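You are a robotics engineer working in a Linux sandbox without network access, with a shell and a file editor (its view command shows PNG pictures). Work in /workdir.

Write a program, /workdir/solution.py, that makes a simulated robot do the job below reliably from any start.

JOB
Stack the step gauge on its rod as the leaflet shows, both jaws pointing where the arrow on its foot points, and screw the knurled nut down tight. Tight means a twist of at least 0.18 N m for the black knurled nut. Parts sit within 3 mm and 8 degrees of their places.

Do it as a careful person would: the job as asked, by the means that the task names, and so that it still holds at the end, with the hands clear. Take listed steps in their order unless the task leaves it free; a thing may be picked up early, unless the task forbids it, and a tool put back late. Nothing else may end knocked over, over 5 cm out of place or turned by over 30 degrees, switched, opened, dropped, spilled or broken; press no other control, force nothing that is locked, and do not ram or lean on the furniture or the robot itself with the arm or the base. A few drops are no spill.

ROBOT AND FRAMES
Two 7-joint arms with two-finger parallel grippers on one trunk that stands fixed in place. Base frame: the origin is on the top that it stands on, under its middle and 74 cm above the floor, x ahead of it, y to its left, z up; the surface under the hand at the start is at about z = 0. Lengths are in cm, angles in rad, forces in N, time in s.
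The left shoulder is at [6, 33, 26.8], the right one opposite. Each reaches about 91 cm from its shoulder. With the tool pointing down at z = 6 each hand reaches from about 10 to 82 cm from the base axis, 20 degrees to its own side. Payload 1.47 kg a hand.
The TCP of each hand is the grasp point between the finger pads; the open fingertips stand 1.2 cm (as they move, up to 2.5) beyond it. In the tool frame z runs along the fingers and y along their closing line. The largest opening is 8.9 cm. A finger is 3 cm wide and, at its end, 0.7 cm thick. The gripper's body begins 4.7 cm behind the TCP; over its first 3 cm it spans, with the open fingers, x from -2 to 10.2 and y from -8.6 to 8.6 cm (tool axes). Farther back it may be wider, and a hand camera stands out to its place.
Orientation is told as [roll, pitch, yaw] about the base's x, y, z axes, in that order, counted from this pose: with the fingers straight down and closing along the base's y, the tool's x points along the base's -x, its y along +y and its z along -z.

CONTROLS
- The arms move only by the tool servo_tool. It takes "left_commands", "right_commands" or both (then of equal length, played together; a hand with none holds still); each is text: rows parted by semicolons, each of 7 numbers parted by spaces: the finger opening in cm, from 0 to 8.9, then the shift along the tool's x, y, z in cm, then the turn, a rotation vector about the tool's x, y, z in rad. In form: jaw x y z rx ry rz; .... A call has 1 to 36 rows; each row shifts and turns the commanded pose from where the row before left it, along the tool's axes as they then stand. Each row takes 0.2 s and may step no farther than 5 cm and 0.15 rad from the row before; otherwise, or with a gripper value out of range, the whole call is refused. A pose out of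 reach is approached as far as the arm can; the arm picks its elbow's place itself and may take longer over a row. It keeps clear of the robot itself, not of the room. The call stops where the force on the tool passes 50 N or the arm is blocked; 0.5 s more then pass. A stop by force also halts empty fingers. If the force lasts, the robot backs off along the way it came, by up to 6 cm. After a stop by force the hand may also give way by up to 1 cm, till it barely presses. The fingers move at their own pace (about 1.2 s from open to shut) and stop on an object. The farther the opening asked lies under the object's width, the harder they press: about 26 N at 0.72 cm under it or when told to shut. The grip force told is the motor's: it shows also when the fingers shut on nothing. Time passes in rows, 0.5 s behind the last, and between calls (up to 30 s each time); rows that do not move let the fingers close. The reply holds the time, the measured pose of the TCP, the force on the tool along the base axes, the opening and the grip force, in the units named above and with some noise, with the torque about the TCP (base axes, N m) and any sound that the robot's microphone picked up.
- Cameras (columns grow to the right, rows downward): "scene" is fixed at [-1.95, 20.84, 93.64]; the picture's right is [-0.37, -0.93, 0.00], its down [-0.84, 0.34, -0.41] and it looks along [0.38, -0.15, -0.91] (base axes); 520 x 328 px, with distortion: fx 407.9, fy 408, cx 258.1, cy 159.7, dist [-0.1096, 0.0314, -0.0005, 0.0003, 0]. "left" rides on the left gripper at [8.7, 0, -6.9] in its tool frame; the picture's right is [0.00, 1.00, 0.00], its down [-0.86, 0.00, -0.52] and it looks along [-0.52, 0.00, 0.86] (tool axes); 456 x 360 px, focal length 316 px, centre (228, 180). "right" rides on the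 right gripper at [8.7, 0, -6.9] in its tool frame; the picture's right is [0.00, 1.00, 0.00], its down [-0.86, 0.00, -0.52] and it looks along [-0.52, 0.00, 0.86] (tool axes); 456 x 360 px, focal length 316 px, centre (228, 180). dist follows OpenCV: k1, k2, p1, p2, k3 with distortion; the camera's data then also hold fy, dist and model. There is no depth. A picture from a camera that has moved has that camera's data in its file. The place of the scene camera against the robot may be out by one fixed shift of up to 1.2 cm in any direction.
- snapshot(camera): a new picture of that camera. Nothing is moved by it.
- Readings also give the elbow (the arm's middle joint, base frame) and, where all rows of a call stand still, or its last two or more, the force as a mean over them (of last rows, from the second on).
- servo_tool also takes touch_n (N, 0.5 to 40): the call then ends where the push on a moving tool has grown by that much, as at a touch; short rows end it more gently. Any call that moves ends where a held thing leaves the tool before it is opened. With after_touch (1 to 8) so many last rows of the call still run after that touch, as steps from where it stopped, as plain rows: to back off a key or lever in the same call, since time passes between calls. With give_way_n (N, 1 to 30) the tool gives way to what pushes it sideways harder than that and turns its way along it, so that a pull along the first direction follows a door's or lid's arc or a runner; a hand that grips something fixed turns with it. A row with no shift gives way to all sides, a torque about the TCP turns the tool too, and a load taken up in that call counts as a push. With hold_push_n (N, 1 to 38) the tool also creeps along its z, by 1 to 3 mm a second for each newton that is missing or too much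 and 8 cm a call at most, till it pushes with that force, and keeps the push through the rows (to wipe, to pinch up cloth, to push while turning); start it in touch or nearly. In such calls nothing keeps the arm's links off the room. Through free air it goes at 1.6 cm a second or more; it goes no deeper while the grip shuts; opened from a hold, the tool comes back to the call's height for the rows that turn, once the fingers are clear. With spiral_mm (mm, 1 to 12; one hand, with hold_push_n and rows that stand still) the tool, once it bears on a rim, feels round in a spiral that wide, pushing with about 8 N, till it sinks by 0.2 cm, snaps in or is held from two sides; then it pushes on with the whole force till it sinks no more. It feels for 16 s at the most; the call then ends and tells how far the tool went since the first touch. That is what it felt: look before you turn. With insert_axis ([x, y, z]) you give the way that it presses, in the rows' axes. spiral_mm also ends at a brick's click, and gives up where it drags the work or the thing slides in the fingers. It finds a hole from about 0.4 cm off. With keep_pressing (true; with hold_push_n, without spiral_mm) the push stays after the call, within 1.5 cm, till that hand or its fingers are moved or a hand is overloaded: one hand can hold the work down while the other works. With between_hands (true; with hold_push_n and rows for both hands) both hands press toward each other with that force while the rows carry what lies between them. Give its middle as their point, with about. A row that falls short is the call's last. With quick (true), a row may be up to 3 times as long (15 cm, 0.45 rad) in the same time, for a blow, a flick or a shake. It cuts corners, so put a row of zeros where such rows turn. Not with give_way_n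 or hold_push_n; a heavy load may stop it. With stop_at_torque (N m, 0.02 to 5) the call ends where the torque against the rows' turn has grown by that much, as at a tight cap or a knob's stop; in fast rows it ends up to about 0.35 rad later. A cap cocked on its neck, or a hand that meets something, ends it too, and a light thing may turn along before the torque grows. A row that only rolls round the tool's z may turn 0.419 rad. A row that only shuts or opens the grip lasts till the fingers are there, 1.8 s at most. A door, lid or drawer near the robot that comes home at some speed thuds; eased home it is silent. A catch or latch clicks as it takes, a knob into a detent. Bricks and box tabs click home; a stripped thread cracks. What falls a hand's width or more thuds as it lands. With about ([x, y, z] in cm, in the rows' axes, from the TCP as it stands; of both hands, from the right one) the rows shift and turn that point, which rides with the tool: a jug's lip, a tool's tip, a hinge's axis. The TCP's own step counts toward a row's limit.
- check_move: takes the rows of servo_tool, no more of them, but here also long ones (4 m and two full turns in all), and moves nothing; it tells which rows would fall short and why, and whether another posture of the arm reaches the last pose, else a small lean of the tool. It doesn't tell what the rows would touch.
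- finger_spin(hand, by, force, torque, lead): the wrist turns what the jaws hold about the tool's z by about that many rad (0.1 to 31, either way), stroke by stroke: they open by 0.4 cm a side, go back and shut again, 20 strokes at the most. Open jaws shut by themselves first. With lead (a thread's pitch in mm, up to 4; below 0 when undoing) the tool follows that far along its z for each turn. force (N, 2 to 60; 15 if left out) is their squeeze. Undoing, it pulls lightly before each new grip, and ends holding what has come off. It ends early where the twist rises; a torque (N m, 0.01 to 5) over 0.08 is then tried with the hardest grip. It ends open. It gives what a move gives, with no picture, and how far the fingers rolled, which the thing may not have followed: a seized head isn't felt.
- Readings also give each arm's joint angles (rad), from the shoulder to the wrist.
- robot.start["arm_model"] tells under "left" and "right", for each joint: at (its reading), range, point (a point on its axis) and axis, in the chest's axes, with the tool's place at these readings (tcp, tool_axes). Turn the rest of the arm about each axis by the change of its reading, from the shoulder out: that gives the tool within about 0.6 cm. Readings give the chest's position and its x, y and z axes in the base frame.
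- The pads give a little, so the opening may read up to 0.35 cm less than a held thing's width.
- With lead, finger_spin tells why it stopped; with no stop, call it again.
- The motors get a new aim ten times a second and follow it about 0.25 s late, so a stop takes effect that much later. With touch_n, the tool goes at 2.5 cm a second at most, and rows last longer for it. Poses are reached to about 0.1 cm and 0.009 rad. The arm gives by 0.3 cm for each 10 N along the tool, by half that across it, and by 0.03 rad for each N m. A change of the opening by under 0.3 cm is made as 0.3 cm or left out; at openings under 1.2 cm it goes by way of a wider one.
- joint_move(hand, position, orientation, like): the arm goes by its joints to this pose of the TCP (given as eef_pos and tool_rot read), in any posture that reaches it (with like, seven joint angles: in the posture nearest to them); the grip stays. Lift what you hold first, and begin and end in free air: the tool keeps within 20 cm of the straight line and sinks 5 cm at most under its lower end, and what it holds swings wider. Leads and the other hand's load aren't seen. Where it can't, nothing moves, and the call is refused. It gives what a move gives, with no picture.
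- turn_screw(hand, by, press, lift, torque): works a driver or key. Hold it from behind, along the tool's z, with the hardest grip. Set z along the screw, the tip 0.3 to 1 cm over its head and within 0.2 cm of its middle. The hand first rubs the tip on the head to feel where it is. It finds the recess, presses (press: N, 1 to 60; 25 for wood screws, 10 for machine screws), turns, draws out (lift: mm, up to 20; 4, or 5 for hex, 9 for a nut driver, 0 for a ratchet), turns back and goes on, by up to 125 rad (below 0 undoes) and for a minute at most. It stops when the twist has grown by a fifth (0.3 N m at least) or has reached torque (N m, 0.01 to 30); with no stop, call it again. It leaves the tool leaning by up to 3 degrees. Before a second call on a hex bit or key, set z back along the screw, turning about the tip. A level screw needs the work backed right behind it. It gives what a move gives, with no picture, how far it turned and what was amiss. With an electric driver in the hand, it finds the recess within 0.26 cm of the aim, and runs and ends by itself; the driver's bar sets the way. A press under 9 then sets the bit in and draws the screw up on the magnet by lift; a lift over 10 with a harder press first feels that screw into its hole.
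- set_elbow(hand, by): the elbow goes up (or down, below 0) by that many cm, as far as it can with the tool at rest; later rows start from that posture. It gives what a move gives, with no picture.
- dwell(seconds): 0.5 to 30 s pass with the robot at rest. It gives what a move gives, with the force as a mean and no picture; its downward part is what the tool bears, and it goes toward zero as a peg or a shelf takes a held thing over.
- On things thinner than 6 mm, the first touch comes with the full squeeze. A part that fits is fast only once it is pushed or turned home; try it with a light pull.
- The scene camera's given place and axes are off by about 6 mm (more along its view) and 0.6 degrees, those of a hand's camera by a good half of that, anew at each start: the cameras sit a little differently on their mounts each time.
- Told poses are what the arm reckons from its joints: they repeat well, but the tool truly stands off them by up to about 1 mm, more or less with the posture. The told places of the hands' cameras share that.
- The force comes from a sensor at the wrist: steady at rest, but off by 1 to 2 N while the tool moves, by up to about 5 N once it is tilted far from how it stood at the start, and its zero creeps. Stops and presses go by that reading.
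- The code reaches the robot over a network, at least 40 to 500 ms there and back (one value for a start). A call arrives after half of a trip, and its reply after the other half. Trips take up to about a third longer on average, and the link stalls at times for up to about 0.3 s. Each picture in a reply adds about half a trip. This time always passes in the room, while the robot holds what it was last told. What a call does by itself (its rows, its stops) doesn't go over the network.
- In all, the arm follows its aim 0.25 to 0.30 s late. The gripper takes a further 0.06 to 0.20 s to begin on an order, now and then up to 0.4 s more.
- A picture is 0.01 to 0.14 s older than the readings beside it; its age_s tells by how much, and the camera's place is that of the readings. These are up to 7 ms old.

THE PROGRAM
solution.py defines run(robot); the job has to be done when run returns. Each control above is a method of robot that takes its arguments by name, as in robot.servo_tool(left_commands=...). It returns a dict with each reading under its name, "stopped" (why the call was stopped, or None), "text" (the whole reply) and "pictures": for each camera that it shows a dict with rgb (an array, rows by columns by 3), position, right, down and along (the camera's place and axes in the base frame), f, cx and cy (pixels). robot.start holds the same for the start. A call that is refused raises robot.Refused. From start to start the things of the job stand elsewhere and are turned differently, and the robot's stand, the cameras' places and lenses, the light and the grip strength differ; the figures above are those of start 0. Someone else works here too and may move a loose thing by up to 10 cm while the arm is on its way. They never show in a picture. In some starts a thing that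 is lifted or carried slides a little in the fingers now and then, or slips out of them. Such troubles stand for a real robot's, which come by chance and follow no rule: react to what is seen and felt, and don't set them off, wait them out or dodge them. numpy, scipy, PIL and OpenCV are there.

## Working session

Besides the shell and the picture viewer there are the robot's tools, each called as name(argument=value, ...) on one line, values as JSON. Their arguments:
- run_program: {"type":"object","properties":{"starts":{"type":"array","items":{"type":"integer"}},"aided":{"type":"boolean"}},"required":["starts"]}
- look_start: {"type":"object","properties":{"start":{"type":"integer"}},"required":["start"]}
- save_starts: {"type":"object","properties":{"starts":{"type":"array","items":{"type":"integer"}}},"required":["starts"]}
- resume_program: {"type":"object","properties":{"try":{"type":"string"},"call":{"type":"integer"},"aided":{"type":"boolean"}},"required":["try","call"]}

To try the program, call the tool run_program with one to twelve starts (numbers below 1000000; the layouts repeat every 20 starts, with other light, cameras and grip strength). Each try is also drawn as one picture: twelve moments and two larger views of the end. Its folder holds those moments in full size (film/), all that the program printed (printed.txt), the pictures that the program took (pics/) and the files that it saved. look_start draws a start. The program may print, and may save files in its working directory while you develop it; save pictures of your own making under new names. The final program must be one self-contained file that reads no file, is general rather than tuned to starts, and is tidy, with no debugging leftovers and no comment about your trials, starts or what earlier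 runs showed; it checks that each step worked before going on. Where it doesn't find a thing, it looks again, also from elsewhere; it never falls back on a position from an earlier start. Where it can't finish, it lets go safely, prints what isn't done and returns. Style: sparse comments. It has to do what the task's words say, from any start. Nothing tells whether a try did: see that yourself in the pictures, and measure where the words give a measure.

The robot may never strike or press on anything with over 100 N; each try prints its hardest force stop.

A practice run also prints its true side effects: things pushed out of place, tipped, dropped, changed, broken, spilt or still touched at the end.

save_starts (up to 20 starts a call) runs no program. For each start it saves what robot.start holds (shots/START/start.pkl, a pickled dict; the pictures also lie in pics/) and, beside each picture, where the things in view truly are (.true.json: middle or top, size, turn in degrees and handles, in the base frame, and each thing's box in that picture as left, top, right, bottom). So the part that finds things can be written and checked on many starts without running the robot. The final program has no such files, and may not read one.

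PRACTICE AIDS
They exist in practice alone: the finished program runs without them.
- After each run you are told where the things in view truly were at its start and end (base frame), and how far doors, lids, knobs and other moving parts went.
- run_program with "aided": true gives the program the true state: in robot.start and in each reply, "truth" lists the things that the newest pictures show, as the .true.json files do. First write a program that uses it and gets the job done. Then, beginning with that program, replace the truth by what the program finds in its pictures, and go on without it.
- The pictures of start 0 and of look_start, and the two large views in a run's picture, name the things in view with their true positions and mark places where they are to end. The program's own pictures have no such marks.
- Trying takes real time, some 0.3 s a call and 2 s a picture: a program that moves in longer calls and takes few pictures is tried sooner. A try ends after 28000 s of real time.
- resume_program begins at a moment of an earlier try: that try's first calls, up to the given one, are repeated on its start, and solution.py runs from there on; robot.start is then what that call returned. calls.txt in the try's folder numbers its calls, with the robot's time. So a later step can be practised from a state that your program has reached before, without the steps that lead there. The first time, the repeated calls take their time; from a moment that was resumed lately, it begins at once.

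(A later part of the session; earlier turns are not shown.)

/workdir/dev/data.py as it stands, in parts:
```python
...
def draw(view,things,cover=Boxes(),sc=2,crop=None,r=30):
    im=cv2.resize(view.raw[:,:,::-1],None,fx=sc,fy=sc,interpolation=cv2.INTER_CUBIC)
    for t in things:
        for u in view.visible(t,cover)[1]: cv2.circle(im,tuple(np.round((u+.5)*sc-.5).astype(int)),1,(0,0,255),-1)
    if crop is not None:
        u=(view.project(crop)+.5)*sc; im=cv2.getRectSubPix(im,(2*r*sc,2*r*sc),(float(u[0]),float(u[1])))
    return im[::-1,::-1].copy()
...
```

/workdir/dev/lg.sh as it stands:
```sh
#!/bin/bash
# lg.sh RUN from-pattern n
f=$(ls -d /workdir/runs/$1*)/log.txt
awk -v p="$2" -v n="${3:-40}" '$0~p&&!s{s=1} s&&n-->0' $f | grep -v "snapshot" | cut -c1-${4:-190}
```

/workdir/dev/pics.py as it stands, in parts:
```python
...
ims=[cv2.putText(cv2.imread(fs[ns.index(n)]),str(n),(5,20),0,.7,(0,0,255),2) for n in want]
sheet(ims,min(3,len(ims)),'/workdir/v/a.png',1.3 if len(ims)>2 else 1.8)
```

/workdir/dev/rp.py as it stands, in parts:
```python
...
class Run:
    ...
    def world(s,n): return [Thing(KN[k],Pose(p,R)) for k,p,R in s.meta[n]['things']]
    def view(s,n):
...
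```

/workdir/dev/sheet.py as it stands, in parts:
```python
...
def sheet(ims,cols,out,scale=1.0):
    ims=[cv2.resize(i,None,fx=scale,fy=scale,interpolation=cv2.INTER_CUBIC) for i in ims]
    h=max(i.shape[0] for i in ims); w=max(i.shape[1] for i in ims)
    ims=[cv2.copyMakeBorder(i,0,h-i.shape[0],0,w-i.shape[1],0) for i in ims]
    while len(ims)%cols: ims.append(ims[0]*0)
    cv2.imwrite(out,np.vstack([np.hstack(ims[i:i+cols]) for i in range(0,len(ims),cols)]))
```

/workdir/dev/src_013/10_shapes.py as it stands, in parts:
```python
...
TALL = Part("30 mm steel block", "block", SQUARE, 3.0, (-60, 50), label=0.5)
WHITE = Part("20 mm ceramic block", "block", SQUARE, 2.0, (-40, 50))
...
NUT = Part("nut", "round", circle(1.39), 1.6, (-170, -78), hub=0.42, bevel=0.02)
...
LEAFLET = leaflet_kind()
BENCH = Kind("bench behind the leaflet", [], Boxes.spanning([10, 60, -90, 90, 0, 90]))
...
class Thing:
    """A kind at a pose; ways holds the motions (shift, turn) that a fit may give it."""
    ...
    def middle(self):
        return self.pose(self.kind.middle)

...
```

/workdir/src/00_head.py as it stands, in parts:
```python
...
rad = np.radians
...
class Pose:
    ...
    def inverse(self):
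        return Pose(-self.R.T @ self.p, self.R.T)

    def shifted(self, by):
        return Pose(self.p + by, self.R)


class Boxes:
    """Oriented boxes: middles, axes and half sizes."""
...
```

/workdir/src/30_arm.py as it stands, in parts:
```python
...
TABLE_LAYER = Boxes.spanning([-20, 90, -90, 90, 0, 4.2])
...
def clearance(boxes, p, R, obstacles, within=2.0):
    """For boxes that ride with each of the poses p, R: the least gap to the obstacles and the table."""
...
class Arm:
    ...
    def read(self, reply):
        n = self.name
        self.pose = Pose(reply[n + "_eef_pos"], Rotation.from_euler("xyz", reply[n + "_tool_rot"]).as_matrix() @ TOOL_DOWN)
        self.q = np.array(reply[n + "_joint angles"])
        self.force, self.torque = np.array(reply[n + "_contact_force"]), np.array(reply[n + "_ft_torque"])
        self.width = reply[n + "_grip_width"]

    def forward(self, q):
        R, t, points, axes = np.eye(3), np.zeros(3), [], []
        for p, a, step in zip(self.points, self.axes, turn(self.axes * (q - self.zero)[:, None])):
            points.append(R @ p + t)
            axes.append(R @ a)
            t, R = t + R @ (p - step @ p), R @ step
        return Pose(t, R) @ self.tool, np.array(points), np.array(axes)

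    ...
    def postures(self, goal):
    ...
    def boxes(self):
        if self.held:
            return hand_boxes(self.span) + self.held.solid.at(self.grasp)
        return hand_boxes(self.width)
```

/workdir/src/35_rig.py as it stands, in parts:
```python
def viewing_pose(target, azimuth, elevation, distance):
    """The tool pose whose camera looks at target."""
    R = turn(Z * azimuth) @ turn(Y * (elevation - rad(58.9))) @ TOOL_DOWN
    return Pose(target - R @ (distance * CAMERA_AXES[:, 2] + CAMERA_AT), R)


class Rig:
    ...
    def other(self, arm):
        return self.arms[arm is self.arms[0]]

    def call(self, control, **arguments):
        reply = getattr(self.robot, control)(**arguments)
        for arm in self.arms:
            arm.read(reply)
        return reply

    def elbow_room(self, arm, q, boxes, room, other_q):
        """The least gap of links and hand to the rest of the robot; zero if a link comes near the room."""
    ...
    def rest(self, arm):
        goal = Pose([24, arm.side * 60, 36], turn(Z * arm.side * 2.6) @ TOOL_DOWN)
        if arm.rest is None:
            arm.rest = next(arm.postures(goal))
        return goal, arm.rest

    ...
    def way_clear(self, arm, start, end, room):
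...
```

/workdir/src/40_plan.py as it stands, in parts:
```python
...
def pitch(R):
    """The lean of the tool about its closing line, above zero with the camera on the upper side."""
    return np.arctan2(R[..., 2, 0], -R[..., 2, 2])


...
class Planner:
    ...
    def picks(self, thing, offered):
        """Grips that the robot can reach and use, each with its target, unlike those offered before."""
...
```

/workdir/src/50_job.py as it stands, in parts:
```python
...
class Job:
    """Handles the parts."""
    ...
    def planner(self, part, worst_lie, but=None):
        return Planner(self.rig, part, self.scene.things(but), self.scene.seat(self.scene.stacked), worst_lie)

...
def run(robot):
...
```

run_program(starts=[200,201,202,203,204,206,207,208], aided=true)

```text
start 200: the program ran to its end; ended at 1020 s after 526 calls; force stops 0; side effects: none; picture: runs/014_start200/film.png
truly, at the start (base frame, cm): step gauge foot middle [34.2, 10.4, 7.3], turned -112.0 degrees; tall steel stacking block middle [42.8, 42.4, 1.2], turned -14.0 degrees; measuring jaw middle [42.2, -16.3, 0.5], turned 94.0 degrees; white ceramic stacking block middle [33.7, 36.4, 2.8], turned -25.0 degrees; grey carbide stacking block middle [43.6, 25.3, 2.3], turned 70.0 degrees; measuring jaw middle [26.8, -10.4, 2.3], turned -85.0 degrees; short steel stacking block middle [39.6, 32.4, 2.6], turned -138.0 degrees; blue thrust collar middle [31.5, -7.3, 2.3], turned 97.0 degrees; black knurled nut middle [33.0, -19.4, 2.6], turned -156.0 degrees; beige step gauge board middle [31.5, -12.5, 0.9], turned -85.0 degrees; step gauge leaflet middle [59.0, 9.9, 13.3], turned -88.0 degrees; grey step gauge board middle [37.2, 30.3, 0.9], turned -77.0 degrees
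truly, at the end (base frame, cm): step gauge foot middle [34.2, 10.4, 7.3], turned -112.0 degrees; tall steel stacking block middle [34.2, 10.4, 3.7], turned -112.0 degrees; measuring jaw middle [34.9, 12.2, 9.7], turned -112.0 degrees; white ceramic stacking block middle [34.2, 10.4, 7.2], turned 68.0 degrees; grey carbide stacking block middle [34.1, 10.4, 8.7], turned -22.0 degrees; measuring jaw middle [34.9, 12.2, 5.7], turned -112.0 degrees; short steel stacking block middle [34.1, 10.3, 10.9], turned 157.0 degrees; blue thrust collar middle [34.1, 10.4, 12.2], turned 171.0 degrees; black knurled nut middle [34.2, 10.4, 13.5], turned 97.0 degrees; yellow polishing cloth middle [10.0, -63.3, 1.9], its own corners [[4.5, -63.5, 0.1], [10.0, -71.5, 0.1], [15.1, -71.2, 0.5], [8.9, -49.4, 0.1]], 27% lying open

start 201: the program ran to its end; ended at 1124 s after 656 calls; force stops 0; side effects: none; picture: runs/014_start201/film.png
truly, at the start (base frame, cm): step gauge foot middle [26.7, 11.4, 7.3], turned 179.0 degrees; tall steel stacking block middle [28.4, 31.4, 3.3], turned -44.0 degrees; measuring jaw middle [35.1, -4.9, 2.3], turned 71.0 degrees; white ceramic stacking block middle [24.7, 37.9, 1.2], turned -162.0 degrees; grey carbide stacking block middle [31.9, 25.5, 2.3], turned 68.0 degrees; measuring jaw middle [26.6, -0.8, 2.3], turned -32.0 degrees; short steel stacking block middle [24.2, 24.1, 2.6], turned -170.0 degrees; blue thrust collar middle [22.2, -15.6, 1.2], turned -9.0 degrees; black knurled nut middle [17.1, -5.7, 1.4], turned -104.0 degrees; step gauge leaflet middle [51.6, 3.0, 13.3], turned -82.0 degrees; beige step gauge board middle [26.6, -7.5, 0.9], turned -105.0 degrees; grey step gauge board middle [23.6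, 27.4, 0.9], turned -80.0 degrees
truly, at the end (base frame, cm): step gauge foot middle [26.7, 11.4, 7.3], turned 179.0 degrees; tall steel stacking block middle [26.7, 11.4, 3.7], turned 89.0 degrees; measuring jaw middle [28.7, 11.4, 5.7], turned 179.0 degrees; white ceramic stacking block middle [26.7, 11.5, 7.2], turned -91.0 degrees; grey carbide stacking block middle [26.7, 11.4, 8.7], turned 179.0 degrees; measuring jaw middle [28.7, 11.4, 9.7], turned 179.0 degrees; short steel stacking block middle [26.7, 11.4, 10.9], turned -1.0 degrees; blue thrust collar middle [26.7, 11.4, 12.2], turned -173.0 degrees; black knurled nut middle [26.7, 11.4, 13.5], turned -153.0 degrees; yellow polishing cloth middle [5.0, -63.3, 1.9], its own corners [[-0.5, -63.5, 0.1], [5.0, -71.5, 0.1], [10.1, -71.2, 0.5], [3.9, -49.4, 0.1]], 27% lying open

start 202: the program ran to its end; ended at 1119 s after 700 calls; force stops 0; side effects: none; picture: runs/014_start202/film.png
truly, at the start (base frame, cm): step gauge foot middle [34.0, 1.3, 7.3], turned 5.0 degrees; tall steel stacking block middle [40.6, 29.3, 3.3], turned 43.0 degrees; measuring jaw middle [37.6, -11.1, 2.3], turned -73.0 degrees; white ceramic stacking block middle [44.6, 16.6, 1.2], turned 59.0 degrees; grey carbide stacking block middle [24.8, 14.1, 1.3], turned 51.0 degrees; measuring jaw middle [28.0, -10.9, 2.3], turned 99.0 degrees; short steel stacking block middle [34.7, 28.6, 2.5], turned -73.0 degrees; blue thrust collar middle [35.4, -23.7, 2.3], turned -101.0 degrees; black knurled nut middle [22.7, -20.1, 1.4], turned 79.0 degrees; beige step gauge board middle [34.6, -15.5, 0.9], turned -107.0 degrees; step gauge leaflet middle [58.0, -4.9, 13.3], turned -96.0 degrees; grey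 step gauge board middle [33.6, 22.6, 0.9], turned -93.0 degrees
truly, at the end (base frame, cm): step gauge foot middle [34.0, 1.3, 7.3], turned 5.0 degrees; measuring jaw middle [32.0, 1.0, 5.7], turned 6.0 degrees; measuring jaw middle [32.0, 1.1, 9.7], turned 6.0 degrees; short steel stacking block middle [34.0, 1.2, 11.0], turned -84.0 degrees; blue thrust collar middle [34.0, 1.3, 12.2], turned -89.0 degrees; black knurled nut middle [-2.5, -45.6, 0.8], turned -139.0 degrees; yellow polishing cloth middle [10.0, -68.3, 1.9], its own corners [[4.5, -68.5, 0.1], [10.0, -76.5, 0.1], [15.1, -76.2, 0.5], [8.9, -54.4, 0.1]], 27% lying open
Not done: the nut was not found - still to be stacked: nut

start 203: the program ran to its end; ended at 1844 s after 924 calls; force stops 0; side effects: none; picture: runs/014_start203/film.png
truly, at the start (base frame, cm): step gauge foot middle [34.2, -1.0, 7.3], turned -171.0 degrees; tall steel stacking block middle [42.8, 16.1, 1.2], turned 98.0 degrees; measuring jaw middle [41.9, -30.1, 1.3], turned 36.0 degrees; white ceramic stacking block middle [23.4, 18.1, 2.8], turned -148.0 degrees; grey carbide stacking block middle [34.4, 32.8, 0.5], turned 97.0 degrees; measuring jaw middle [31.2, -15.1, 2.3], turned -64.0 degrees; short steel stacking block middle [32.2, 21.4, 2.6], turned 41.0 degrees; blue thrust collar middle [24.6, -18.6, 2.3], turned 102.0 degrees; black knurled nut middle [32.7, -21.8, 2.6], turned 175.0 degrees; step gauge leaflet middle [55.1, -2.9, 13.3], turned -93.0 degrees; grey step gauge board middle [30.9, 21.9, 0.9], turned -83.0 degrees; beige step gauge board middle [32.5, -22.4, 0.9], turned -84.0 degrees
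truly, at the end (base frame, cm): step gauge foot middle [34.2, -1.0, 7.3], turned -171.0 degrees; tall steel stacking block middle [34.2, -0.9, 3.7], turned -171.0 degrees; measuring jaw middle [36.1, -0.7, 9.7], turned -171.0 degrees; white ceramic stacking block middle [34.2, -1.0, 7.2], turned 8.0 degrees; grey carbide stacking block middle [34.2, -1.0, 8.7], turned 99.0 degrees; measuring jaw middle [36.1, -0.7, 5.7], turned -172.0 degrees; short steel stacking block middle [34.2, -0.9, 10.9], turned 99.0 degrees; blue thrust collar middle [34.2, -1.0, 12.2], turned -132.0 degrees; black knurled nut middle [34.2, -1.0, 13.5], turned -118.0 degrees; yellow polishing cloth middle [10.0, -73.3, 1.9], its own corners [[4.5, -73.5, 0.1], [10.0, -81.5, 0.1], [15.1, -81.2, 0.5], [8.9, -59.4, 0.1]], 27% lying open

start 204: the program ran to its end; ended at 1204 s after 590 calls; force stops 0; side effects: none; picture: runs/014_start204/film.png
truly, at the start (base frame, cm): step gauge foot middle [23.5, 9.0, 7.3], turned -82.0 degrees; measuring jaw middle [34.5, -0.9, 2.3], turned -6.0 degrees; white ceramic stacking block middle [26.7, 18.9, 2.8], turned -24.0 degrees; grey carbide stacking block middle [31.2, 17.8, 0.5], turned 102.0 degrees; measuring jaw middle [39.8, -16.9, 1.8], turned 156.0 degrees; short steel stacking block middle [23.6, 31.9, 2.5], turned 79.0 degrees; blue thrust collar middle [21.0, -1.9, 1.1], turned -117.0 degrees; black knurled nut middle [27.5, -15.0, 2.6], turned -109.0 degrees; step gauge leaflet middle [55.4, 10.7, 13.3], turned -90.0 degrees; grey step gauge board middle [30.9, 29.0, 0.9], turned -67.0 degrees; beige step gauge board middle [30.5, -8.7, 0.9], turned -90.0 degrees
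truly, at the end (base frame, cm): step gauge foot middle [23.5, 9.0, 7.3], turned -82.0 degrees; tall steel stacking block middle [23.5, 8.9, 3.7], turned -171.0 degrees; measuring jaw middle [23.2, 10.9, 5.7], turned -81.0 degrees; white ceramic stacking block middle [23.5, 9.0, 7.2], turned -171.0 degrees; grey carbide stacking block middle [23.5, 9.0, 8.7], turned 8.0 degrees; measuring jaw middle [23.3, 10.9, 9.7], turned -82.0 degrees; short steel stacking block middle [23.6, 9.0, 10.9], turned 98.0 degrees; blue thrust collar middle [23.6, 9.0, 12.2], turned -114.0 degrees; black knurled nut middle [23.5, 9.0, 13.5], turned -17.0 degrees; yellow polishing cloth middle [5.0, -63.3, 1.9], its own corners [[-0.5, -63.5, 0.1], [5.0, -71.5, 0.1], [10.1, -71.2, 0.5], [3.9, -49.4, 0.1]], 27% lying open

start 206: the program ran to its end; ended at 1757 s after 663 calls; force stops 0; side effects: none; picture: runs/014_start206/film.png
truly, at the start (base frame, cm): step gauge foot middle [31.6, 7.2, 7.3], turned 25.0 degrees; tall steel stacking block middle [30.9, 23.0, 3.3], turned -165.0 degrees; measuring jaw middle [38.1, -8.1, 2.3], turned 148.0 degrees; white ceramic stacking block middle [18.7, 36.2, 1.2], turned 99.0 degrees; grey carbide stacking block middle [29.5, 28.8, 2.3], turned -23.0 degrees; measuring jaw middle [47.0, -7.8, 0.5], turned -94.0 degrees; short steel stacking block middle [36.6, 28.9, 2.6], turned 72.0 degrees; blue thrust collar middle [43.9, -17.8, 2.3], turned -83.0 degrees; black knurled nut middle [28.4, -20.0, 2.6], turned 75.0 degrees; beige step gauge board middle [36.0, -11.9, 0.9], turned -90.0 degrees; step gauge leaflet middle [51.7, 19.3, 13.3], turned -93.0 degrees; grey step gauge board middle [29.3, 30.3, 0.9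], turned -86.0 degrees
truly, at the end (base frame, cm): step gauge foot middle [31.6, 7.2, 7.3], turned 25.0 degrees; tall steel stacking block middle [31.6, 7.2, 3.7], turned -152.0 degrees; measuring jaw middle [29.8, 6.4, 5.6], turned 26.0 degrees; white ceramic stacking block middle [18.7, 36.2, 1.2], turned 99.0 degrees; grey carbide stacking block middle [29.5, 28.8, 2.3], turned -23.0 degrees; measuring jaw middle [47.0, -7.8, 0.5], turned -94.0 degrees; short steel stacking block middle [36.6, 28.9, 2.6], turned 72.0 degrees; blue thrust collar middle [43.9, -17.8, 2.3], turned -83.0 degrees; black knurled nut middle [28.4, -20.0, 2.6], turned 75.0 degrees; yellow polishing cloth middle [10.0, -63.3, 1.9], its own corners [[4.5, -63.5, 0.1], [10.0, -71.5, 0.1], [15.1, -71.2, 0.5], [8.9, -49.4, 0.1]], 27% lying open
Not done: the 20 mm ceramic block could not be stacked: no camera gets near the 20 mm ceramic block - still to be stacked: 20 mm ceramic block, 10 mm carbide block, jaw, 15 mm steel block, collar, nut

start 207: the program ran to its end; ended at 1176 s after 568 calls; force stops 0; side effects: none; picture: runs/014_start207/film.png
truly, at the start (base frame, cm): step gauge foot middle [21.2, 2.8, 7.3], turned -111.0 degrees; tall steel stacking block middle [29.0, 29.5, 3.3], turned -167.0 degrees; measuring jaw middle [36.4, -22.5, 1.5], turned 110.0 degrees; white ceramic stacking block middle [20.4, 29.7, 2.8], turned -51.0 degrees; grey carbide stacking block middle [27.0, 16.0, 1.2], turned -111.0 degrees; measuring jaw middle [24.2, -24.4, 0.5], turned -175.0 degrees; short steel stacking block middle [38.4, 27.6, 0.8], turned 113.0 degrees; blue thrust collar middle [27.0, -13.8, 2.3], turned 116.0 degrees; black knurled nut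 middle [32.7, -11.3, 2.6], turned -101.0 degrees; step gauge leaflet middle [50.1, 10.2, 13.3], turned -89.0 degrees; beige step gauge board middle [26.8, -15.0, 0.9], turned -86.0 degrees; grey step gauge board middle [27.4, 25.1, 0.9], turned -87.0 degrees
truly, at the end (base frame, cm): step gauge foot middle [21.2, 2.8, 7.3], turned -111.0 degrees; tall steel stacking block middle [48.0, -22.4, 1.5], turned -143.0 degrees; measuring jaw middle [36.4, -22.5, 1.5], turned 110.0 degrees; white ceramic stacking block middle [20.4, 29.7, 2.8], turned -51.0 degrees; grey carbide stacking block middle [27.0, 16.0, 1.2], turned -111.0 degrees; measuring jaw middle [24.2, -24.4, 0.5], turned -175.0 degrees; short steel stacking block middle [38.4, 27.6, 0.8], turned 113.0 degrees; blue thrust collar middle [27.0, -13.8, 2.3], turned 116.0 degrees; black knurled nut middle [32.7, -11.3, 2.6], turned -101.0 degrees; yellow polishing cloth middle [5.0, -68.3, 1.9], its own corners [[-0.5, -68.5, 0.1], [5.0, -76.5, 0.1], [10.1, -76.2, 0.5], [3.9, -54.4, 0.1]], 27% lying open
Not done: the 30 mm steel block could not be stacked: the 30 mm steel block has slipped out - still to be stacked: 30 mm steel block, jaw, 20 mm ceramic block, 10 mm carbide block, jaw, 15 mm steel block, collar, nut

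start 208: the program ran to its end; ended at 2179 s after 1063 calls; force stops 0; side effects: none; picture: runs/014_start208/film.png
truly, at the start (base frame, cm): step gauge foot middle [29.4, 2.1, 7.3], turned -132.0 degrees; tall steel stacking block middle [29.7, 28.2, 3.3], turned 13.0 degrees; measuring jaw middle [30.3, -24.1, 2.3], turned -144.0 degrees; white ceramic stacking block middle [21.3, 18.3, 1.9], turned -120.0 degrees; grey carbide stacking block middle [32.0, 34.4, 2.3], turned -57.0 degrees; measuring jaw middle [19.7, -19.1, 1.9], turned 173.0 degrees; short steel stacking block middle [39.6, 23.6, 1.2], turned 62.0 degrees; blue thrust collar middle [29.3, -14.2, 2.3], turned 33.0 degrees; black knurled nut middle [19.0, -25.3, 1.3], turned 87.0 degrees; step gauge leaflet middle [52.1, -3.9, 13.3], turned -97.0 degrees; beige step gauge board middle [28.8, -17.9, 0.9], turned -94.0 degrees; grey step gauge board middle [29.0, 26.7, 0.9], turned -77.0 degrees
truly, at the end (base frame, cm): step gauge foot middle [29.4, 2.1, 7.3], turned -132.0 degrees; tall steel stacking block middle [29.4, 2.1, 3.7], turned -132.0 degrees; measuring jaw middle [30.7, 3.6, 5.7], turned -133.0 degrees; white ceramic stacking block middle [29.4, 2.2, 7.2], turned -42.0 degrees; measuring jaw middle [30.7, 3.6, 9.7], turned -132.0 degrees; short steel stacking block middle [29.4, 2.1, 11.0], turned -42.0 degrees; blue thrust collar middle [29.4, 2.1, 12.2], turned 154.0 degrees; black knurled nut middle [19.0, -25.3, 1.3], turned 87.0 degrees; yellow polishing cloth middle [5.1, -68.3, 1.9], its own corners [[-0.5, -68.5, 0.1], [5.0, -76.5, 0.1], [10.1, -76.2, 0.5], [4.0, -54.4, 0.1]], 27% lying open
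Not done: the nut could not be stacked: no camera gets near the nut - still to be stacked: nut
```

```bash
cd /workdir; python3 dev/sm.py 014 | cut -c1-1100
```

```text
200 SURVEY | 30L60 Mx2 SLID#64 s ok | jawR0. | 20L20 M SLID#181 s (0.19 0.07) | 10L0 SLID#225 M SLID#229 s ok | jawR0 L0 | jawR0. | 15L0 M (0.16 0.01) | collarR0 SLID#407. | nutR0. END 8 63.427480187
201 R SURVEY | 30R20. | jawR0. | 20R60 | 20L60 SLID#188 L-30 SLID#193 | 20L0. | 10L0 M sx3 (0.01 0.31) | jawR0. | 15R0. | collarR13 SLID#458 SLID#460 L60 | collarR0. | nutR40 L40 | nutR-10 L60 SLID#561 | nutR0. END 8 100.908567644
202 SURVEY | 30L20. | jawR0. | 20R60x2 | 20L60 SLID#179 M R SLID#190 s ok | 10L47 M R s ok | jawR0. | 15L0. | collarR0. | nutL-10 R | nutL-20 R | nutR30 L30 | nutR60 | nutL60 | nutR-10 L60 R L60 !#534[nut has slipped out] SURVEYx3 !#689[nut was not found] NOTE the nut was not found END 7 95.119568255
203 SURVEY | 30R60 !#55[30 mm steel block is not where it was] SURVEY | 30R60 !#113[30 mm steel block is not where it was] SURVEY | 30L-30 SLID#172 L50 !#176[left arm was stopped on its way: stopped (left h] SURVEY | 30L60. | jawR0 M sx2 (-0.02 0.34) | 20L20. | 10L10. | jawR50 L0 | jawR0 M SLID#504 s ok | 15L0. | collarL9 !#610[collar is not where it was] SURVEY | collarL11 !#669[collar is not where it was] SURVEY | collarL0 !#721[collar is not where it was] SURVEY | collarL0 M sx3 (0.00 0.29) NOTE regrip | nutR0. END 8 226.280276572
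204 R SURVEY | 30L-30 L60 | 30L20. | jawR0. | 20L19 M R s ok | 10L0. | jawR3. | 15R-10 | 15L30. | collarR40 L-10 | collarR0. | nutR0. END 8 82.382140793
206 SURVEY | 30L20 SLID#56 M SLID#60 SLID#62 s ok NOTE regrip | jawR0. !#160[no camera gets near 20 mm ceramic block] SURVEY !#199[no camera gets near 20 mm ceramic block] SURVEY !#237[no camera gets near 20 mm ceramic block] SURVEY !#275[no camera gets near 20 mm ceramic block] SURVEY !#313[no camera gets near 20 mm ceramic block] SURVEY !#351[no camera gets near 20 mm ceramic block] SURVEY !#389[no camera gets near 20 mm ceramic block] SURVEY !#427[no camera gets near 20 mm ceramic block] SURVEY !#465[no camera gets near 20 mm ceramic block] SURVEY !#503[no camera gets near 20 mm ceramic block] SURVEY !#541[no camera gets near 20 mm ceramic block] SURVEY !#579[no camera gets near 20 mm ceramic block] SURVEY !#617[no camera gets near 20 mm ceramic block] SURVEY !#655[no camera gets near 20 mm ceramic block] NOTE the 20 mm ceramic block could not be stacked: no camera END 2 878.847400921
207 SURVEY | 30L20x3 | 30L30 | 30R0 L0 L10 L-10 SLID#66 | 30L20x2 | 30L10x4 | 30L20x2 | 30R0 !#99[30 mm steel block has slipped out] SURVEY | 30R0 L0 | 30L20x3 | 30L10x4 | 30L20x2 | 30R0 L0 | 30L20x4 | 30L10x4 | 30L20x2 | 30R0 L0 | 30L20x3 | 30L10x4 | 30L20x2 | 30R0 L0 | 30L20x4 | 30L10x4 | 30L20x2 | 30R0 L0 | 30L20x3 | 30L10x4 | 30L20x2 | 30R0 L0 | 30L20x3 | 30L10x4 | 30L20x2 | 30R0x2 L0 | 30L20x3 | 30L10x3 | 30L20x2 | 30R0 L0 | 30L20x3 | 30L10x3 | 30L20x2 | 30R0 L0 | 30L20x3 | 30L10x3 | 30L20x2 | 30R0 L0 | 30L20x3 | 30L10x2 | 30L20x2 | 30R0 L0 | 30L20x3 | 30L10x3 | 30L20x2 | 30R0 L0 NOTE the 30 mm steel block could not be stacked: the 30 mm s END 0 265.765980782
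208 SURVEY | 30L20. | jawL0x4 | jawR10 L10 | jawR0. | 20L60. | 10L-10 M SLID#270 s ok | jawL-5 R | jawL5 R | jawR35 L40 | jawR0. | 15L40 L-30 | 15L0. | collarR0. !#535[no camera gets near nut] SURVEY !#575[no camera gets near nut] SURVEY !#615[no camera gets near nut] SURVEY !#655[no camera gets near nut] SURVEY !#695[no camera gets near nut] SURVEY !#735[no camera gets near nut] SURVEY !#775[no camera gets near nut] SURVEY !#815[no camera gets near nut] SURVEY !#855[no camera gets near nut] SURVEY !#895[no camera gets near nut] SURVEY !#935[no camera gets near nut] SURVEY !#975[no camera gets near nut] SURVEY !#1015[no camera gets near nut] SURVEY !#1055[no camera gets near nut] NOTE the nut could not be stacked: no camera gets near the n END 7 568.675478519
```

```bash
cd /workdir; export OMP_NUM_THREADS=1 OPENBLAS_NUM_THREADS=1; cat >> dev/rp.py <<'E'
class R_:
    class Refused(Exception): pass
def sim(run,n):
    """a Job at snapshot n whose moves are only computed"""
    r=R_(); r.start=run.start; job=Job(r); sc=job.scene; rig=job.rig; m=run.meta[n]; W=run.world(n)
    sc.fixtures=W[:5]; sc.foot=W[0]; sc.stacked=m['done']; sc.loose=W[5+m['done']:]; sc.stale=False
    for a,q in zip(rig.arms,m['q']): a.q=q; a.pose=a.aim=a.forward(q)[0]
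    def jump(arm,goal,q): arm.pose=arm.aim=goal; arm.q=q; rig.parked.discard(arm)
    rig.jump=jump; rig.picture=lambda a:1
    return job,sc,rig
def last_snap(run,n): return max(k for k in run.meta if k<=n)
def _log(*a): pass
_cmp=lambda *a,**k:None
E
cat > /tmp/a.py <<'E'
exec(open('/workdir/dev/rp.py').read())
for name,n,kind in (('014_start206',199,WHITE),('014_start208',575,NUT)):
    r=Run(name); job,sc,rig=sim(r,last_snap(r,n)); t=[t for t in sc.loose if t.kind is kind][0]; print(t.middle)
    spot=np.r_[t.middle[:2],1.8]; room=rig.obstacles()
    for arm in rig.arms:
      for el,d in ((60,17),(75,17),(60,26)):
        s=''
        for az in np.arange(12)*np.pi/6:
            g=viewing_pose(spot,az,rad(el),d); c=clearance(arm.boxes(),g.p,g.R,room+TABLE_LAYER)[0]
            Q=list(arm.postures(g)); e=[rig.elbow_room(arm,q,arm.boxes(),room,rig.rest(rig.other(arm))[1]) for q in Q]
            s+=' %4s'%('c' if c<1.5 else '-' if not Q else '%.1f'%max(e))
        print(arm.name[0],el,d,s)
E
python3 /tmp/a.py
```

```text
Traceback (most recent call last):
  File "/tmp/a.py", line 3, in <module>
    r=Run(name); job,sc,rig=sim(r,last_snap(r,n)); t=[t for t in sc.loose if t.kind is kind][0]; print(t.middle)
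                                                     ~~~~~~~~~~~~~~~~~~~~~~~~~~~~~~~~~~~~~~~^^^
IndexError: list index out of range
```

```bash
cd /workdir; export OMP_NUM_THREADS=1 OPENBLAS_NUM_THREADS=1; sed -i 's/job,sc,rig=sim(r,last_snap(r,n)); t=\[t for t in sc.loose if t.kind is kind\]\[0\]/job,sc,rig=sim(r,last_snap(r,n)); t=[t for t in r.things if t.kind is kind][0]/' /tmp/a.py; python3 /tmp/a.py
```

```text
[18.82 36.08  1.2 ]
l 60 17     -    -    -    -    -    -    -    -    -    -    -    -
l 75 17   0.1  0.1  1.7    -    -    -    -    -    -    -    -  1.4
l 60 26  -5.2 -4.6 -2.6 -2.2  1.7  4.2  4.7  4.7  4.2  1.3 -2.4 -2.5
r 60 17  -3.3 -3.1  0.7 -1.9 -1.7 -0.0 -0.0  0.1  0.3 -1.9 -1.6  0.9
r 75 17     -    -    -    -    -    - -6.6 -4.7 -1.8 -2.3  0.6  1.4
r 60 26  -5.2 -4.6 -2.6 -2.2  1.7  4.2    -    -    -    -    -    -
[ 19.05 -25.49   1.18]
l 60 17   0.0 -1.8  0.0  1.5 -0.1  1.3  2.5  2.5  2.5  1.2 -0.1  1.5
l 75 17   2.3  2.2  2.3  4.1  0.3 -1.1 -3.4 -3.7 -2.6 -2.0  0.3  4.2
l 60 26  -0.8 -5.7 -0.7 -1.5  0.8  5.0  6.3  7.0  6.3  4.8  0.8 -1.5
r 60 17     -    -    -    -    -    -    -    -    -    -    -    -
r 75 17   2.3  2.2  2.3  4.1    -    -    -    -    -    -    -  3.4
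r 60 26  -0.8 -5.7 -0.7 -1.5  0.8  4.9  5.0  5.1  5.0  4.9  0.8 -1.5
```

```bash
cd /workdir; export OMP_NUM_THREADS=1 OPENBLAS_NUM_THREADS=1; dev/lg.sh 014_start207 "^inspect" 34 170; cat > /tmp/a.py <<'E'
exec(open('/workdir/dev/rp.py').read())
r=Run('014_start207'); n=[k for k in r.meta if len(r.meta[k]['things'])>6][1]; print(n)
job,sc,rig=sim(r,n); t=[t for t in sc.loose if t.kind is TALL][0]
room=rig.obstacles()
for k,(grip,tg) in enumerate(job.planner(TALL,2,t).picks(t,set())):
    a=tg.arm; print(a.name,tg.tool.p,np.degrees(pitch(tg.tool.R)),a.q,tg.q,rig.other(a).q)
    for h in (23,):
        def above(j,h):
            p=a.forward(j)[0]; return a.inverse(p.shifted(Z*max(0,h-p.p[2])),j,margin=0)
        route=[a.q,above(a.q,h),above(tg.q,h),tg.q]; print(route[1],route[2])
        for u,v in zip(route,route[1:]):
            if u is None or v is None: continue
            print(rig.way_clear(a,u,v,room),np.array([rig.elbow_room(a,q,a.boxes(),room,rig.rest(rig.other(a))[1]) for q in np.linspace(u,v,6)]))
    if k>1: break
E
python3 /tmp/a.py
```

```text
inspect 30 mm s err [ 0.06 -0.1   0.  ] t0.0/0.0 score 9.1 0.69 2 {'colla': -3.9, '10 mm': 1.7, 'nut': -1.6, '20 mm': 3.3, '15 mm': 2.5}
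pick 30 mm steel block left lean 20 [0.   1.46 1.58] 2.4 2.4
  #48 143s servo l [23.98, 59.98, 35.96] [-0.002, 0.0, 2.6] F [0.0, -0.3, 0.3] T [0.02, -0.01, -0.01] w 3.19 0.1   
pick 30 mm steel block left lean 20 [ 0.   -1.46  1.58] 2.4 2.4
  #49 144s servo l [23.99, 59.98, 35.96] [-0.002, 0.0, 2.6] F [0.0, -0.2, 0.3] T [0.01, -0.01, 0.0] w 3.19 0.2   
pick 30 mm steel block left lean 20 [1.46 0.   1.58] 2.4 2.4
  #50 145s servo l [23.99, 59.98, 35.96] [-0.002, 0.0, 2.6] F [-0.1, -0.3, 0.2] T [0.01, -0.02, -0.01] w 3.19 0.1   
pick 30 mm steel block left lean 30 [ 0.   -0.65  1.64] 2.4 2.4
  #51 146s servo l [23.99, 59.98, 35.96] [-0.002, 0.0, 2.6] F [0.0, -0.3, 0.3] T [0.01, -0.01, -0.01] w 3.19 0.1   
pick 30 mm steel block right lean 0 [ 0.  -0.   1.2] 2.4 2.4
  #52 148s servo r [29.04, 29.46, 9.42] [0.0, 0.017, -2.508] F [0.0, -0.2, 0.0] T [0.02, 0.0, 0.0] w 3.19 0.1   
  #53 149s joint l [23.99, 59.98, 35.96] [-0.002, 0.0, 2.6] F [0.1, -0.2, 0.3] T [0.01, 0.0, -0.01] w 3.19 0.0   dq 0.06
  #54 151s joint r [29.05, 29.39, 10.55] [0.002, 0.0, -1.333] F [-0.1, -0.3, -0.2] T [0.02, -0.02, -0.02] w 3.19 0.1   dq 0.04
hover 30 mm s err [ 0.04 -0.06  0.  ] t0.0/0.0 score 9.7 0.74 (10.394986405729412, 0.8551059423656094)
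  #56 153s servo r [29.03, 29.39, 10.54] [0.002, 0.0, -1.335] F [-0.2, -0.1, -0.2] T [0.0, -0.03, -0.02] w 3.19 0.1   
  #57 157s servo r [29.04, 29.46, 4.51] [0.002, 0.0, -1.335] F [-0.2, -0.5, 0.1] T [0.06, -0.03, -0.01] w 3.19 0.1   
  #58 159s servo r [29.04, 29.45, 4.51] [0.002, 0.0, -1.335] F [0.0, -0.5, 0.0] T [0.01, 0.03, -0.01] w 2.4 27.8   
held prior 30 mm s err [-0.07  0.03  0.  ] t0.1/0.0 score 0.0 0.00
held fit 30 mm s err [-0.06  0.03  0.  ] t0.1/0.0 score 9.5 0.81 rot 0.0
held fit 30 mm s err [ 0.08  0.02 -0.13] t0.9/0.0 score 9.6 0.81 rot 0.9
  #60 161s servo r [29.05, 29.41, 10.45] [0.0, -0.002, -1.335] F [0.0, -0.2, -1.3] T [0.02, 0.0, -0.02] w 2.4 27.3   
held prior 30 mm s err [-0.1   0.03 -0.04] t0.1/0.0 score 0.0 0.00
held fit 30 mm s err [-0.07  0.04 -0.04] t0.1/0.0 score 10.1 0.84 rot 0.0
held fit 30 mm s err [ 0.03  0.04 -0.11] t0.7/0.0 score 10.3 0.85 rot 0.8
place False lean 0 [ 48.   -22.5    2.71]
place False lean 10 [ 48.05 -22.7    2.93]
place False lean -10 [ 47.85 -22.35   2.93]
  #62 164s joint r [28.96, 29.52, 28.96] [-0.002, -0.002, -1.335] F [-0.1, -0.3, -1.3] T [0.03, -0.02, -0.01] w 2.4 27.5   dq 0.05
  #63 165s joint r [48.72, 6.42, 33.11] [0.059, -0.073, -1.08] F [-0.2, -0.2, -1.3] T [0.03, -0.04, -0.01] w 2.4 27.2   dq 0.01
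  #64 168s joint r [47.92, -22.29, 29.04] [0.002, -0.174, -0.813] F [-0.2, 0.0, -1.6] T [-0.01, -0.04, -0.01] w 2.4 27.8   dq 0.02
  #65 170s joint r [47.89, -22.3, 8.92] [-0.002, -0.171, -0.81] F [-0.2, -0.1, -1.4] T [0.0, -0.01, -0.01] w 2.4 27.3   dq 0.02
47
left [30.48 29.84  4.88] 19.999999999998842 [-0.93 -0.51 -0.04  2.14 -0.02  1.51 -1.51] [ 1.03 -0.52 -0.99  2.67 -0.32  1.14 -2.54] [ 1.21  0.81  0.02  1.26 -0.03  1.07  0.6 ]
[-0.93 -0.51 -0.04  2.14 -0.02  1.51 -1.51] [ 0.97 -0.71 -0.76  2.45 -0.26  1.54 -2.46]
True [8. 8. 8. 8. 8. 8.]
True [8. 8. 8. 8. 8. 8.]
True [8. 8. 8. 8. 8. 8.]
left [28.73 30.92  4.88] 19.999999999999062 [-0.93 -0.51 -0.04  2.14 -0.02  1.51 -1.51] [-0.72 -0.86  0.58  3.01  0.88  1.14 -2.15] [ 1.21  0.81  0.02  1.26 -0.03  1.07  0.6 ]
[-0.93 -0.51 -0.04  2.14 -0.02  1.51 -1.51] [-0.78 -1.03  0.37  2.76  0.64  1.54 -2.01]
True [8. 8. 8. 8. 8. 8.]
True [8.   8.   7.79 6.77 6.32 5.64]
False [5.64 5.98 5.91 5.3  4.69 4.08]
left [29.4  28.09  4.88] 20.000000000000927 [-0.93 -0.51 -0.04  2.14 -0.02  1.51 -1.51] [ 0.39 -0.45  0.05  2.83 -0.3   1.    2.42] [ 1.21  0.81  0.02  1.26 -0.03  1.07  0.6 ]
[-0.93 -0.51 -0.04  2.14 -0.02  1.51 -1.51] [ 0.41 -0.65  0.05  2.6  -0.24  1.42  2.31]
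True [8. 8. 8. 8. 8. 8.]
True [8. 8. 8. 8. 8. 8.]
True [8.   8.   7.93 7.37 6.82 6.26]
```

```bash
cd /workdir; grep -B7 -A1 "^TROUBLE" runs/014_start203/log.txt | grep -v snapshot | grep "hover\|TROU\|stopped\|inspect\|REF" | cut -c1-260; grep -B14 "slipped out" runs/014_start202/log.txt | cut -c1-200; grep -B3 "^pick nut" runs/014_start202/log.txt | grep -v "#" | cut -c1-150
```

```text
hover 30 mm s err [-0.18 -0.13  0.  ] t90.0/90.0 score 6.2 0.60 (-1.9356923094745953, 0.21088665503669304)
TROUBLE the 30 mm steel block is not where it was
hover 30 mm s err [-0.18 -0.11  0.  ] t90.0/90.0 score 6.8 0.63 (-1.1571122217950007, 0.25911768563867205)
TROUBLE the 30 mm steel block is not where it was
  #176 449s joint l [43.08, 28.59, 19.23] [0.133, -0.002, 0.759] F [0.6, -0.5, 0.3] T [0.08, 0.09, 0.01] w 1.57 0.2 stopped (left hand): the held thing left the tool; the commanded pose is now the measured one {'heard': 'thud', 'stopped (left hand)': 'the held
TROUBLE the left arm was stopped on its way: stopped (left hand): the held thing left the tool; the commanded pose is now the measured one
hover collar err [-0.04  0.15  0.34] t6.2/0.0 score 2.8 0.54 (-2.1280753117907754, 0.17574561453954696)
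TROUBLE the collar is not where it was
hover collar err [0.05 0.03 0.15] t11.0/0.0 score 3.0 0.55 (-2.199070637688078, 0.16988445356591964)
TROUBLE the collar is not where it was
inspect collar err [0.11 0.09 0.  ] t0.0/0.0 score 7.1 0.85 2 {'nut': -8.1}
hover collar err [0.11 0.09 0.  ] t0.0/0.0 score 4.1 0.65 (-1.1978140948981104, 0.24359345304411112)
TROUBLE the collar is not where it was
  #522 742s servo r [34.99, -48.24, 13.9] [0.433, -0.148, 1.094] F [0.4, -0.2, 0.3] T [-0.03, 0.03, 0.02] w 2.72 19.8   
  #523 743s servo r [34.28, -48.83, 13.58] [0.382, -0.349, 1.358] F [0.8, -0.1, 0.3] T [-0.04, 0.07, 0.03] w 2.72 19.5   
  #524 745s servo r [33.81, -49.62, 14.37] [0.225, -0.505, 1.665] F [0.5, -0.2, 0.2] T [-0.04, 0.04, 0.02] w 2.72 19.8   
  #525 746s servo r [33.5, -50.83, 16.01] [-0.026, -0.541, 2.039] F [0.8, 0.0, 0.1] T [-0.05, 0.08, 0.03] w 2.72 19.6   
  #526 748s servo r [32.97, -52.43, 18.43] [-0.243, -0.456, 2.382] F [0.6, 0.1, 0.1] T [-0.07, 0.07, 0.03] w 2.72 19.8   
  #527 749s servo r [32.02, -54.38, 21.45] [-0.363, -0.286, 2.672] F [0.4, -0.2, 0.2] T [-0.05, 0.06, 0.01] w 2.72 19.8   
  #528 750s servo r [30.7, -56.26, 24.98] [-0.365, -0.105, 2.929] F [0.5, -0.1, 0.3] T [-0.04, 0.08, 0.02] w 2.72 19.5   
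  #529 752s servo r [28.78, -58.0, 28.7] [-0.27, 0.026, -3.11] F [0.2, 0.0, 0.3] T [-0.04, 0.04, 0.0] w 2.72 19.1   
  #530 753s servo r [26.5, -59.25, 32.5] [-0.125, 0.07, -2.852] F [0.5, -0.3, 0.0] T [0.03, 0.09, 0.0] w 2.72 19.1   
  #531 754s servo r [24.05, -59.97, 36.07] [0.002, 0.0, -2.599] F [0.7, 0.0, 1.0] T [0.0, 0.11, -0.01] w 1.95 0.1 stopped in row 3 (right hand): the held thing left the tool; the commanded pose is now
place False lean 60 [ 42.51 -39.59   2.88]
  #532 756s joint r [35.63, -48.59, 9.16] [-0.429, 0.509, -2.691] F [0.3, -0.3, 0.9] T [-0.06, 0.08, 0.03] w 1.95 0.0   dq 0.06
  #533 758s joint r [42.53, -39.56, 23.0] [0.0, 1.046, -2.602] F [0.5, 0.1, 0.8] T [-0.08, 0.13, 0.01] w 1.95 0.0   dq 0.00
  #534 760s joint r [42.53, -39.59, 8.85] [-0.001, 1.052, -2.601] F [0.4, 0.1, 0.7] T [-0.06, 0.12, 0.01] w 1.95 0.1   dq 0.12
TROUBLE the nut has slipped out
inspect nut err [ 0.03 -0.01 -0.02] t90.0/90.0 score 6.7 0.79 2 {}
pick nut left lean -10 [-0.26  1.72  1.24] 2.78 2.78
--
  REFUSED joint_move left it found no way there; nothing moved {'position': [21.5, -19.922, 9.119], 'like': [0.782, 0.479, 0.61, 1.928, -0.596, 0.834,
pick nut left lean -20 [-0.25  1.67  1.66] 2.78 2.78
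--
  REFUSED joint_move left it found no way there; nothing moved {'position': [21.086, -19.86, 23.0], 'like': [0.753, 0.244, 0.726, 1.845, -0.569, 1.089
pick nut right lean 30 [-0.26  1.73 -0.43] 2.78 2.78
--
inspect nut err [ 0.05 -0.04 -0.01] t90.0/90.0 score 8.4 0.77 2 {}
pick nut right lean 60 [-1.02  0.96  1.16] 2.78 2.78
pick nut left lean 60 [-1.02  0.96  1.16] 2.78 2.78
pick nut right lean -10 [-1.26  1.18  1.24] 2.78 2.78
```

```bash
cd /workdir; grep -h -B4 "^SLID" runs/014*/log.txt | grep -v "^--\|SLID" | sed 's/score//; s/held //; s/err //; s/  */ /g' | cut -c1-75 | paste - - - - | awk -F'\t' '{print $1"|"$2"|"$3"|"$4}' | sed 's/ snapshot//; s/ 0.0 0.00//; s/|fit [^[]*\[/|[/g' | cut -c1-200
```

```text
 #64 left|prior 30 mm s [-0. -0.08 -0.13] t0.0/4.0|[-0.08 -0.07 -0.08] t0.0/4.0 6.4 0.72 rot 0.0|[-0.05 -0.07 -0.01] t4.2/4.0 7.2 0.77 rot 4.2
 #181 left|prior 20 mm c [ 0.12 -0. -0.05] t0.2/3.0|[ 0.19 -0. -0.02] t0.2/3.0 3.1 0.52 rot 0.0|[ 0.29 -0.09 -0.08] t3.7/3.0 8.2 0.83 rot -3.7
 #225 left|prior 10 mm c [ 0.12 0.06 -0.05] t0.2/3.0|[ 0.11 0.09 -0.05] t0.2/3.0 5.4 0.62 rot 0.0|[0.12 0.08 0.01] t3.6/3.0 8.2 0.77 rot -3.4
 #229 left|prior 10 mm c [ 0.21 -0.02 -0.07] t0.0/3.0|[ 0.23 -0.06 -0.07] t0.0/3.0 8.3 0.77 rot 0.0|[ 0.21 -0.1 -0. ] t4.1/3.0 8.8 0.80 rot -4.1
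 #407 right|prior collar [ 0.04 -0.05 -0.04] t0.1/0.0|[ 0.06 -0. -0.04] t0.1/0.0 6.6 0.82 rot 0.0|[ 0.13 -0. -0.13] t3.0/0.0 6.3 0.80 rot 2.9
 #188 left|prior 20 mm c [0.02 0. 0.07] t89.9/90.0|[ 0.02 -0.04 0.06] t89.9/90.0 1.7 0.47 rot 0.0|[0.07 0.07 0.35] t78.3/90.0 6.6 0.90 rot 11.8
 #193 left|prior 20 mm c [ 0.13 -0.07 0.32] t11.6/0.0|[ 0.05 -0.09 0.36] t11.6/0.0 4.4 0.71 rot 0.0|[ 0.16 0.07 -0.08] t0.3/0.0 6.0 0.96 rot -11.9
 #458 right|prior collar [-0.06 0.08 0.01] t56.4/59.0|[-0.01 -0. 0.02] t56.4/59.0 5.6 0.74 rot 0.0|[ 0.35 -0. -0.32] t59.6/59.0 6.2 0.79 rot -3.2
 #460 right|prior collar [ 0.34 -0.01 -0.38] t59.6/59.0|[ 0.36 -0.04 -0.37] t59.6/59.0 6.1 0.76 rot 0.0|[ 0.15 -0.07 -0.16] t63.6/59.0 6.4 0.79 rot -4.0
 #561 right|prior nut [0.04 0.02 0.01] t19.8/20.0|[ 0.02 0.08 -0.02] t19.8/20.0 9.2 0.87 rot 0.0|[ 0.1 0.09 -0.11] t22.7/20.0 9.6 0.90 rot -2.9
 #179 left|prior 20 mm c [ 0.02 -0.02 0.05] t90.0/90.0|[ 0.02 -0.05 0.05] t90.0/90.0 5.6 0.80 rot 0.0|[ 0.2 -0.05 -0.09] t86.4/90.0 5.8 0.82 rot 3.7
 #190 left|prior 20 mm c [ 0.15 0.05 -0.11] t0.2/176.0|[ 0.29 0.1 -0.21] t0.2/176.0 3.2 0.60 rot 0.0|[0.04 0.05 0. ] t4.1/176.0 4.9 0.74 rot -4.0
 #172 left|prior 30 mm s [ 0.17 -0.09 -0.1 ] t89.8/90.0|[ 0.49 -0.04 -0.29] t89.8/90.0 4.2 0.72 rot 0.0|[ 0.5 -0.05 -0.11] t85.5/90.0 5.1 0.81 rot 4.6
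 #504 right|prior jaw [-0.12 0.07 -0.08] t0.3/4.0|[-0.07 0.02 -0.08] t0.3/4.0 2.7 0.45 rot 0.0|[ 0.03 -0.03 0.01] t1.7/4.0 10.4 0.83 rot 1.5
 #56 left|prior 30 mm s [ 0.6 -0.01 -2.03] t0.1/0.0|[ 0.56 0. -2.04] t0.1/0.0 -3.1 0.17 rot 0.0|[ 0.53 -0.11 -0.74] t6.6/0.0 4.6 0.63 rot -6.6
 #60 left|prior 30 mm s [ 0.61 -0.02 -0.62] t0.1/7.0|[ 0.62 -0.07 -0.62] t0.1/7.0 2.4 0.48 rot 0.0|[ 0.5 -0.23 -0.25] t14.4/7.0 7.3 0.74 rot 14.4
 #62 left|prior 30 mm s [ 0.38 -0.07 -0.25] t0.3/8.0|[ 0.37 -0.1 -0.25] t0.3/8.0 1.8 0.42 rot 0.0|[-0.06 -0.26 0.01] t8.4/8.0 9.2 0.86 rot -8.1
 #66 right|prior 30 mm s [-0.09 0.05 -0.62] t9.8/10.0|[-0.11 0.06 -0.62] t9.8/10.0 -1.0 0.28 rot 0.0|[ 0.06 0.01 -0.03] t10.9/10.0 11.2 0.89 rot -1.1
 #270 left|prior 10 mm c [-0.05 -0.02 0.02] t0.2/0.0|[-0.09 -0. 0.03] t0.2/0.0 6.9 0.71 rot 0.0|[-0.01 -0. 0.02] t3.2/0.0 6.6 0.69 rot -3.0
```

```bash
cd /workdir; export OMP_NUM_THREADS=1 OPENBLAS_NUM_THREADS=1; grep "^lens\|^foot share\|^survey foot" runs/014_start203/log.txt | cut -c1-100; cat > dev/ov.py <<'E'
# ov.py RUN:call[:radius] ... overlays the model of that moment on snapshots
exec(open('/workdir/dev/rp.py').read())
ims=[]
for a in sys.argv[1:]:
    name,n,*rr=a.split(':'); r=Run(name); n=last_snap(r,int(n)); v=r.view(n); W=r.world(n); held=[]
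    if v.arm.held: held=[Thing(v.arm.held,v.tool@v.arm.grasp)]; v.held=Boxes()
    v.raw=np.uint8(255*(v.raw/255)**.75)
    im=draw(v,[t for t in W if t.kind not in(BENCH,LEAFLET)]+held,Boxes(),sc=2)
    k=int(rr[0])*2 if rr else 0
    im=cv2.resize(im[max(0,360-k-60):360+k-60,456-k:456+k],(480,480)) if k else cv2.resize(im,(608,480),interpolation=cv2.INTER_AREA)
    ims.append(cv2.putText(im,'%s #%d %s'%(name[-3:],n,v.arm.name[0]),(5,20),0,.6,(0,0,255),2))
sheet(ims,3,'/workdir/v/a.png',1)
E
python3 dev/ov.py 014_start203:54:110 014_start203:610:110 014_start203:721:110 014_start201:186:110 014_start201:188:110 014_start201:193:110
```

```text
foot share 0.78
lens [array([-0.13, -0.01,  0.41]), array([0.16, 0.15, 0.29])]
survey foot err [-0.04 -0.02 -0.  ] yaw -0.01 t0.0 score 30.2 0.00
foot share 0.76
lens [array([-0.11,  0.05,  0.49]), array([0.18, 0.09, 0.25])]
survey foot err [-0.01  0.01 -0.  ] yaw -0.07 t0.0 score 29.6 0.00
foot share 0.79
lens [array([-0.11,  0.02,  0.36]), array([0.19, 0.23, 0.32])]
survey foot err [-0.07 -0.06 -0.  ] yaw -0.19 t0.0 score 28.6 0.00
foot share 0.78
lens [array([-0.12,  0.02,  0.38]), array([0.13, 0.2 , 0.33])]
survey foot err [-0.07 -0.04 -0.  ] yaw -0.08 t0.0 score 29.6 0.00
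foot share 0.77
lens [array([0.14, 0.07, 0.54]), array([ 0.13, -0.05,  0.14])]
survey foot err [ 0.05  0.11 -0.  ] yaw -0.14 t0.0 score 22.3 0.00
foot share 0.74
lens [array([0.11, 0.07, 0.44]), array([0.18, 0.06, 0.22])]
survey foot err [0.   0.04 0.  ] yaw -0.21 t0.0 score 22.9 0.00
foot share 0.76
lens [array([0.27, 0.05, 0.53]), array([ 0.14, -0.08,  0.15])]
survey foot err [ 0.08  0.12 -0.  ] yaw -0.23 t0.0 score 22.9 0.00
```

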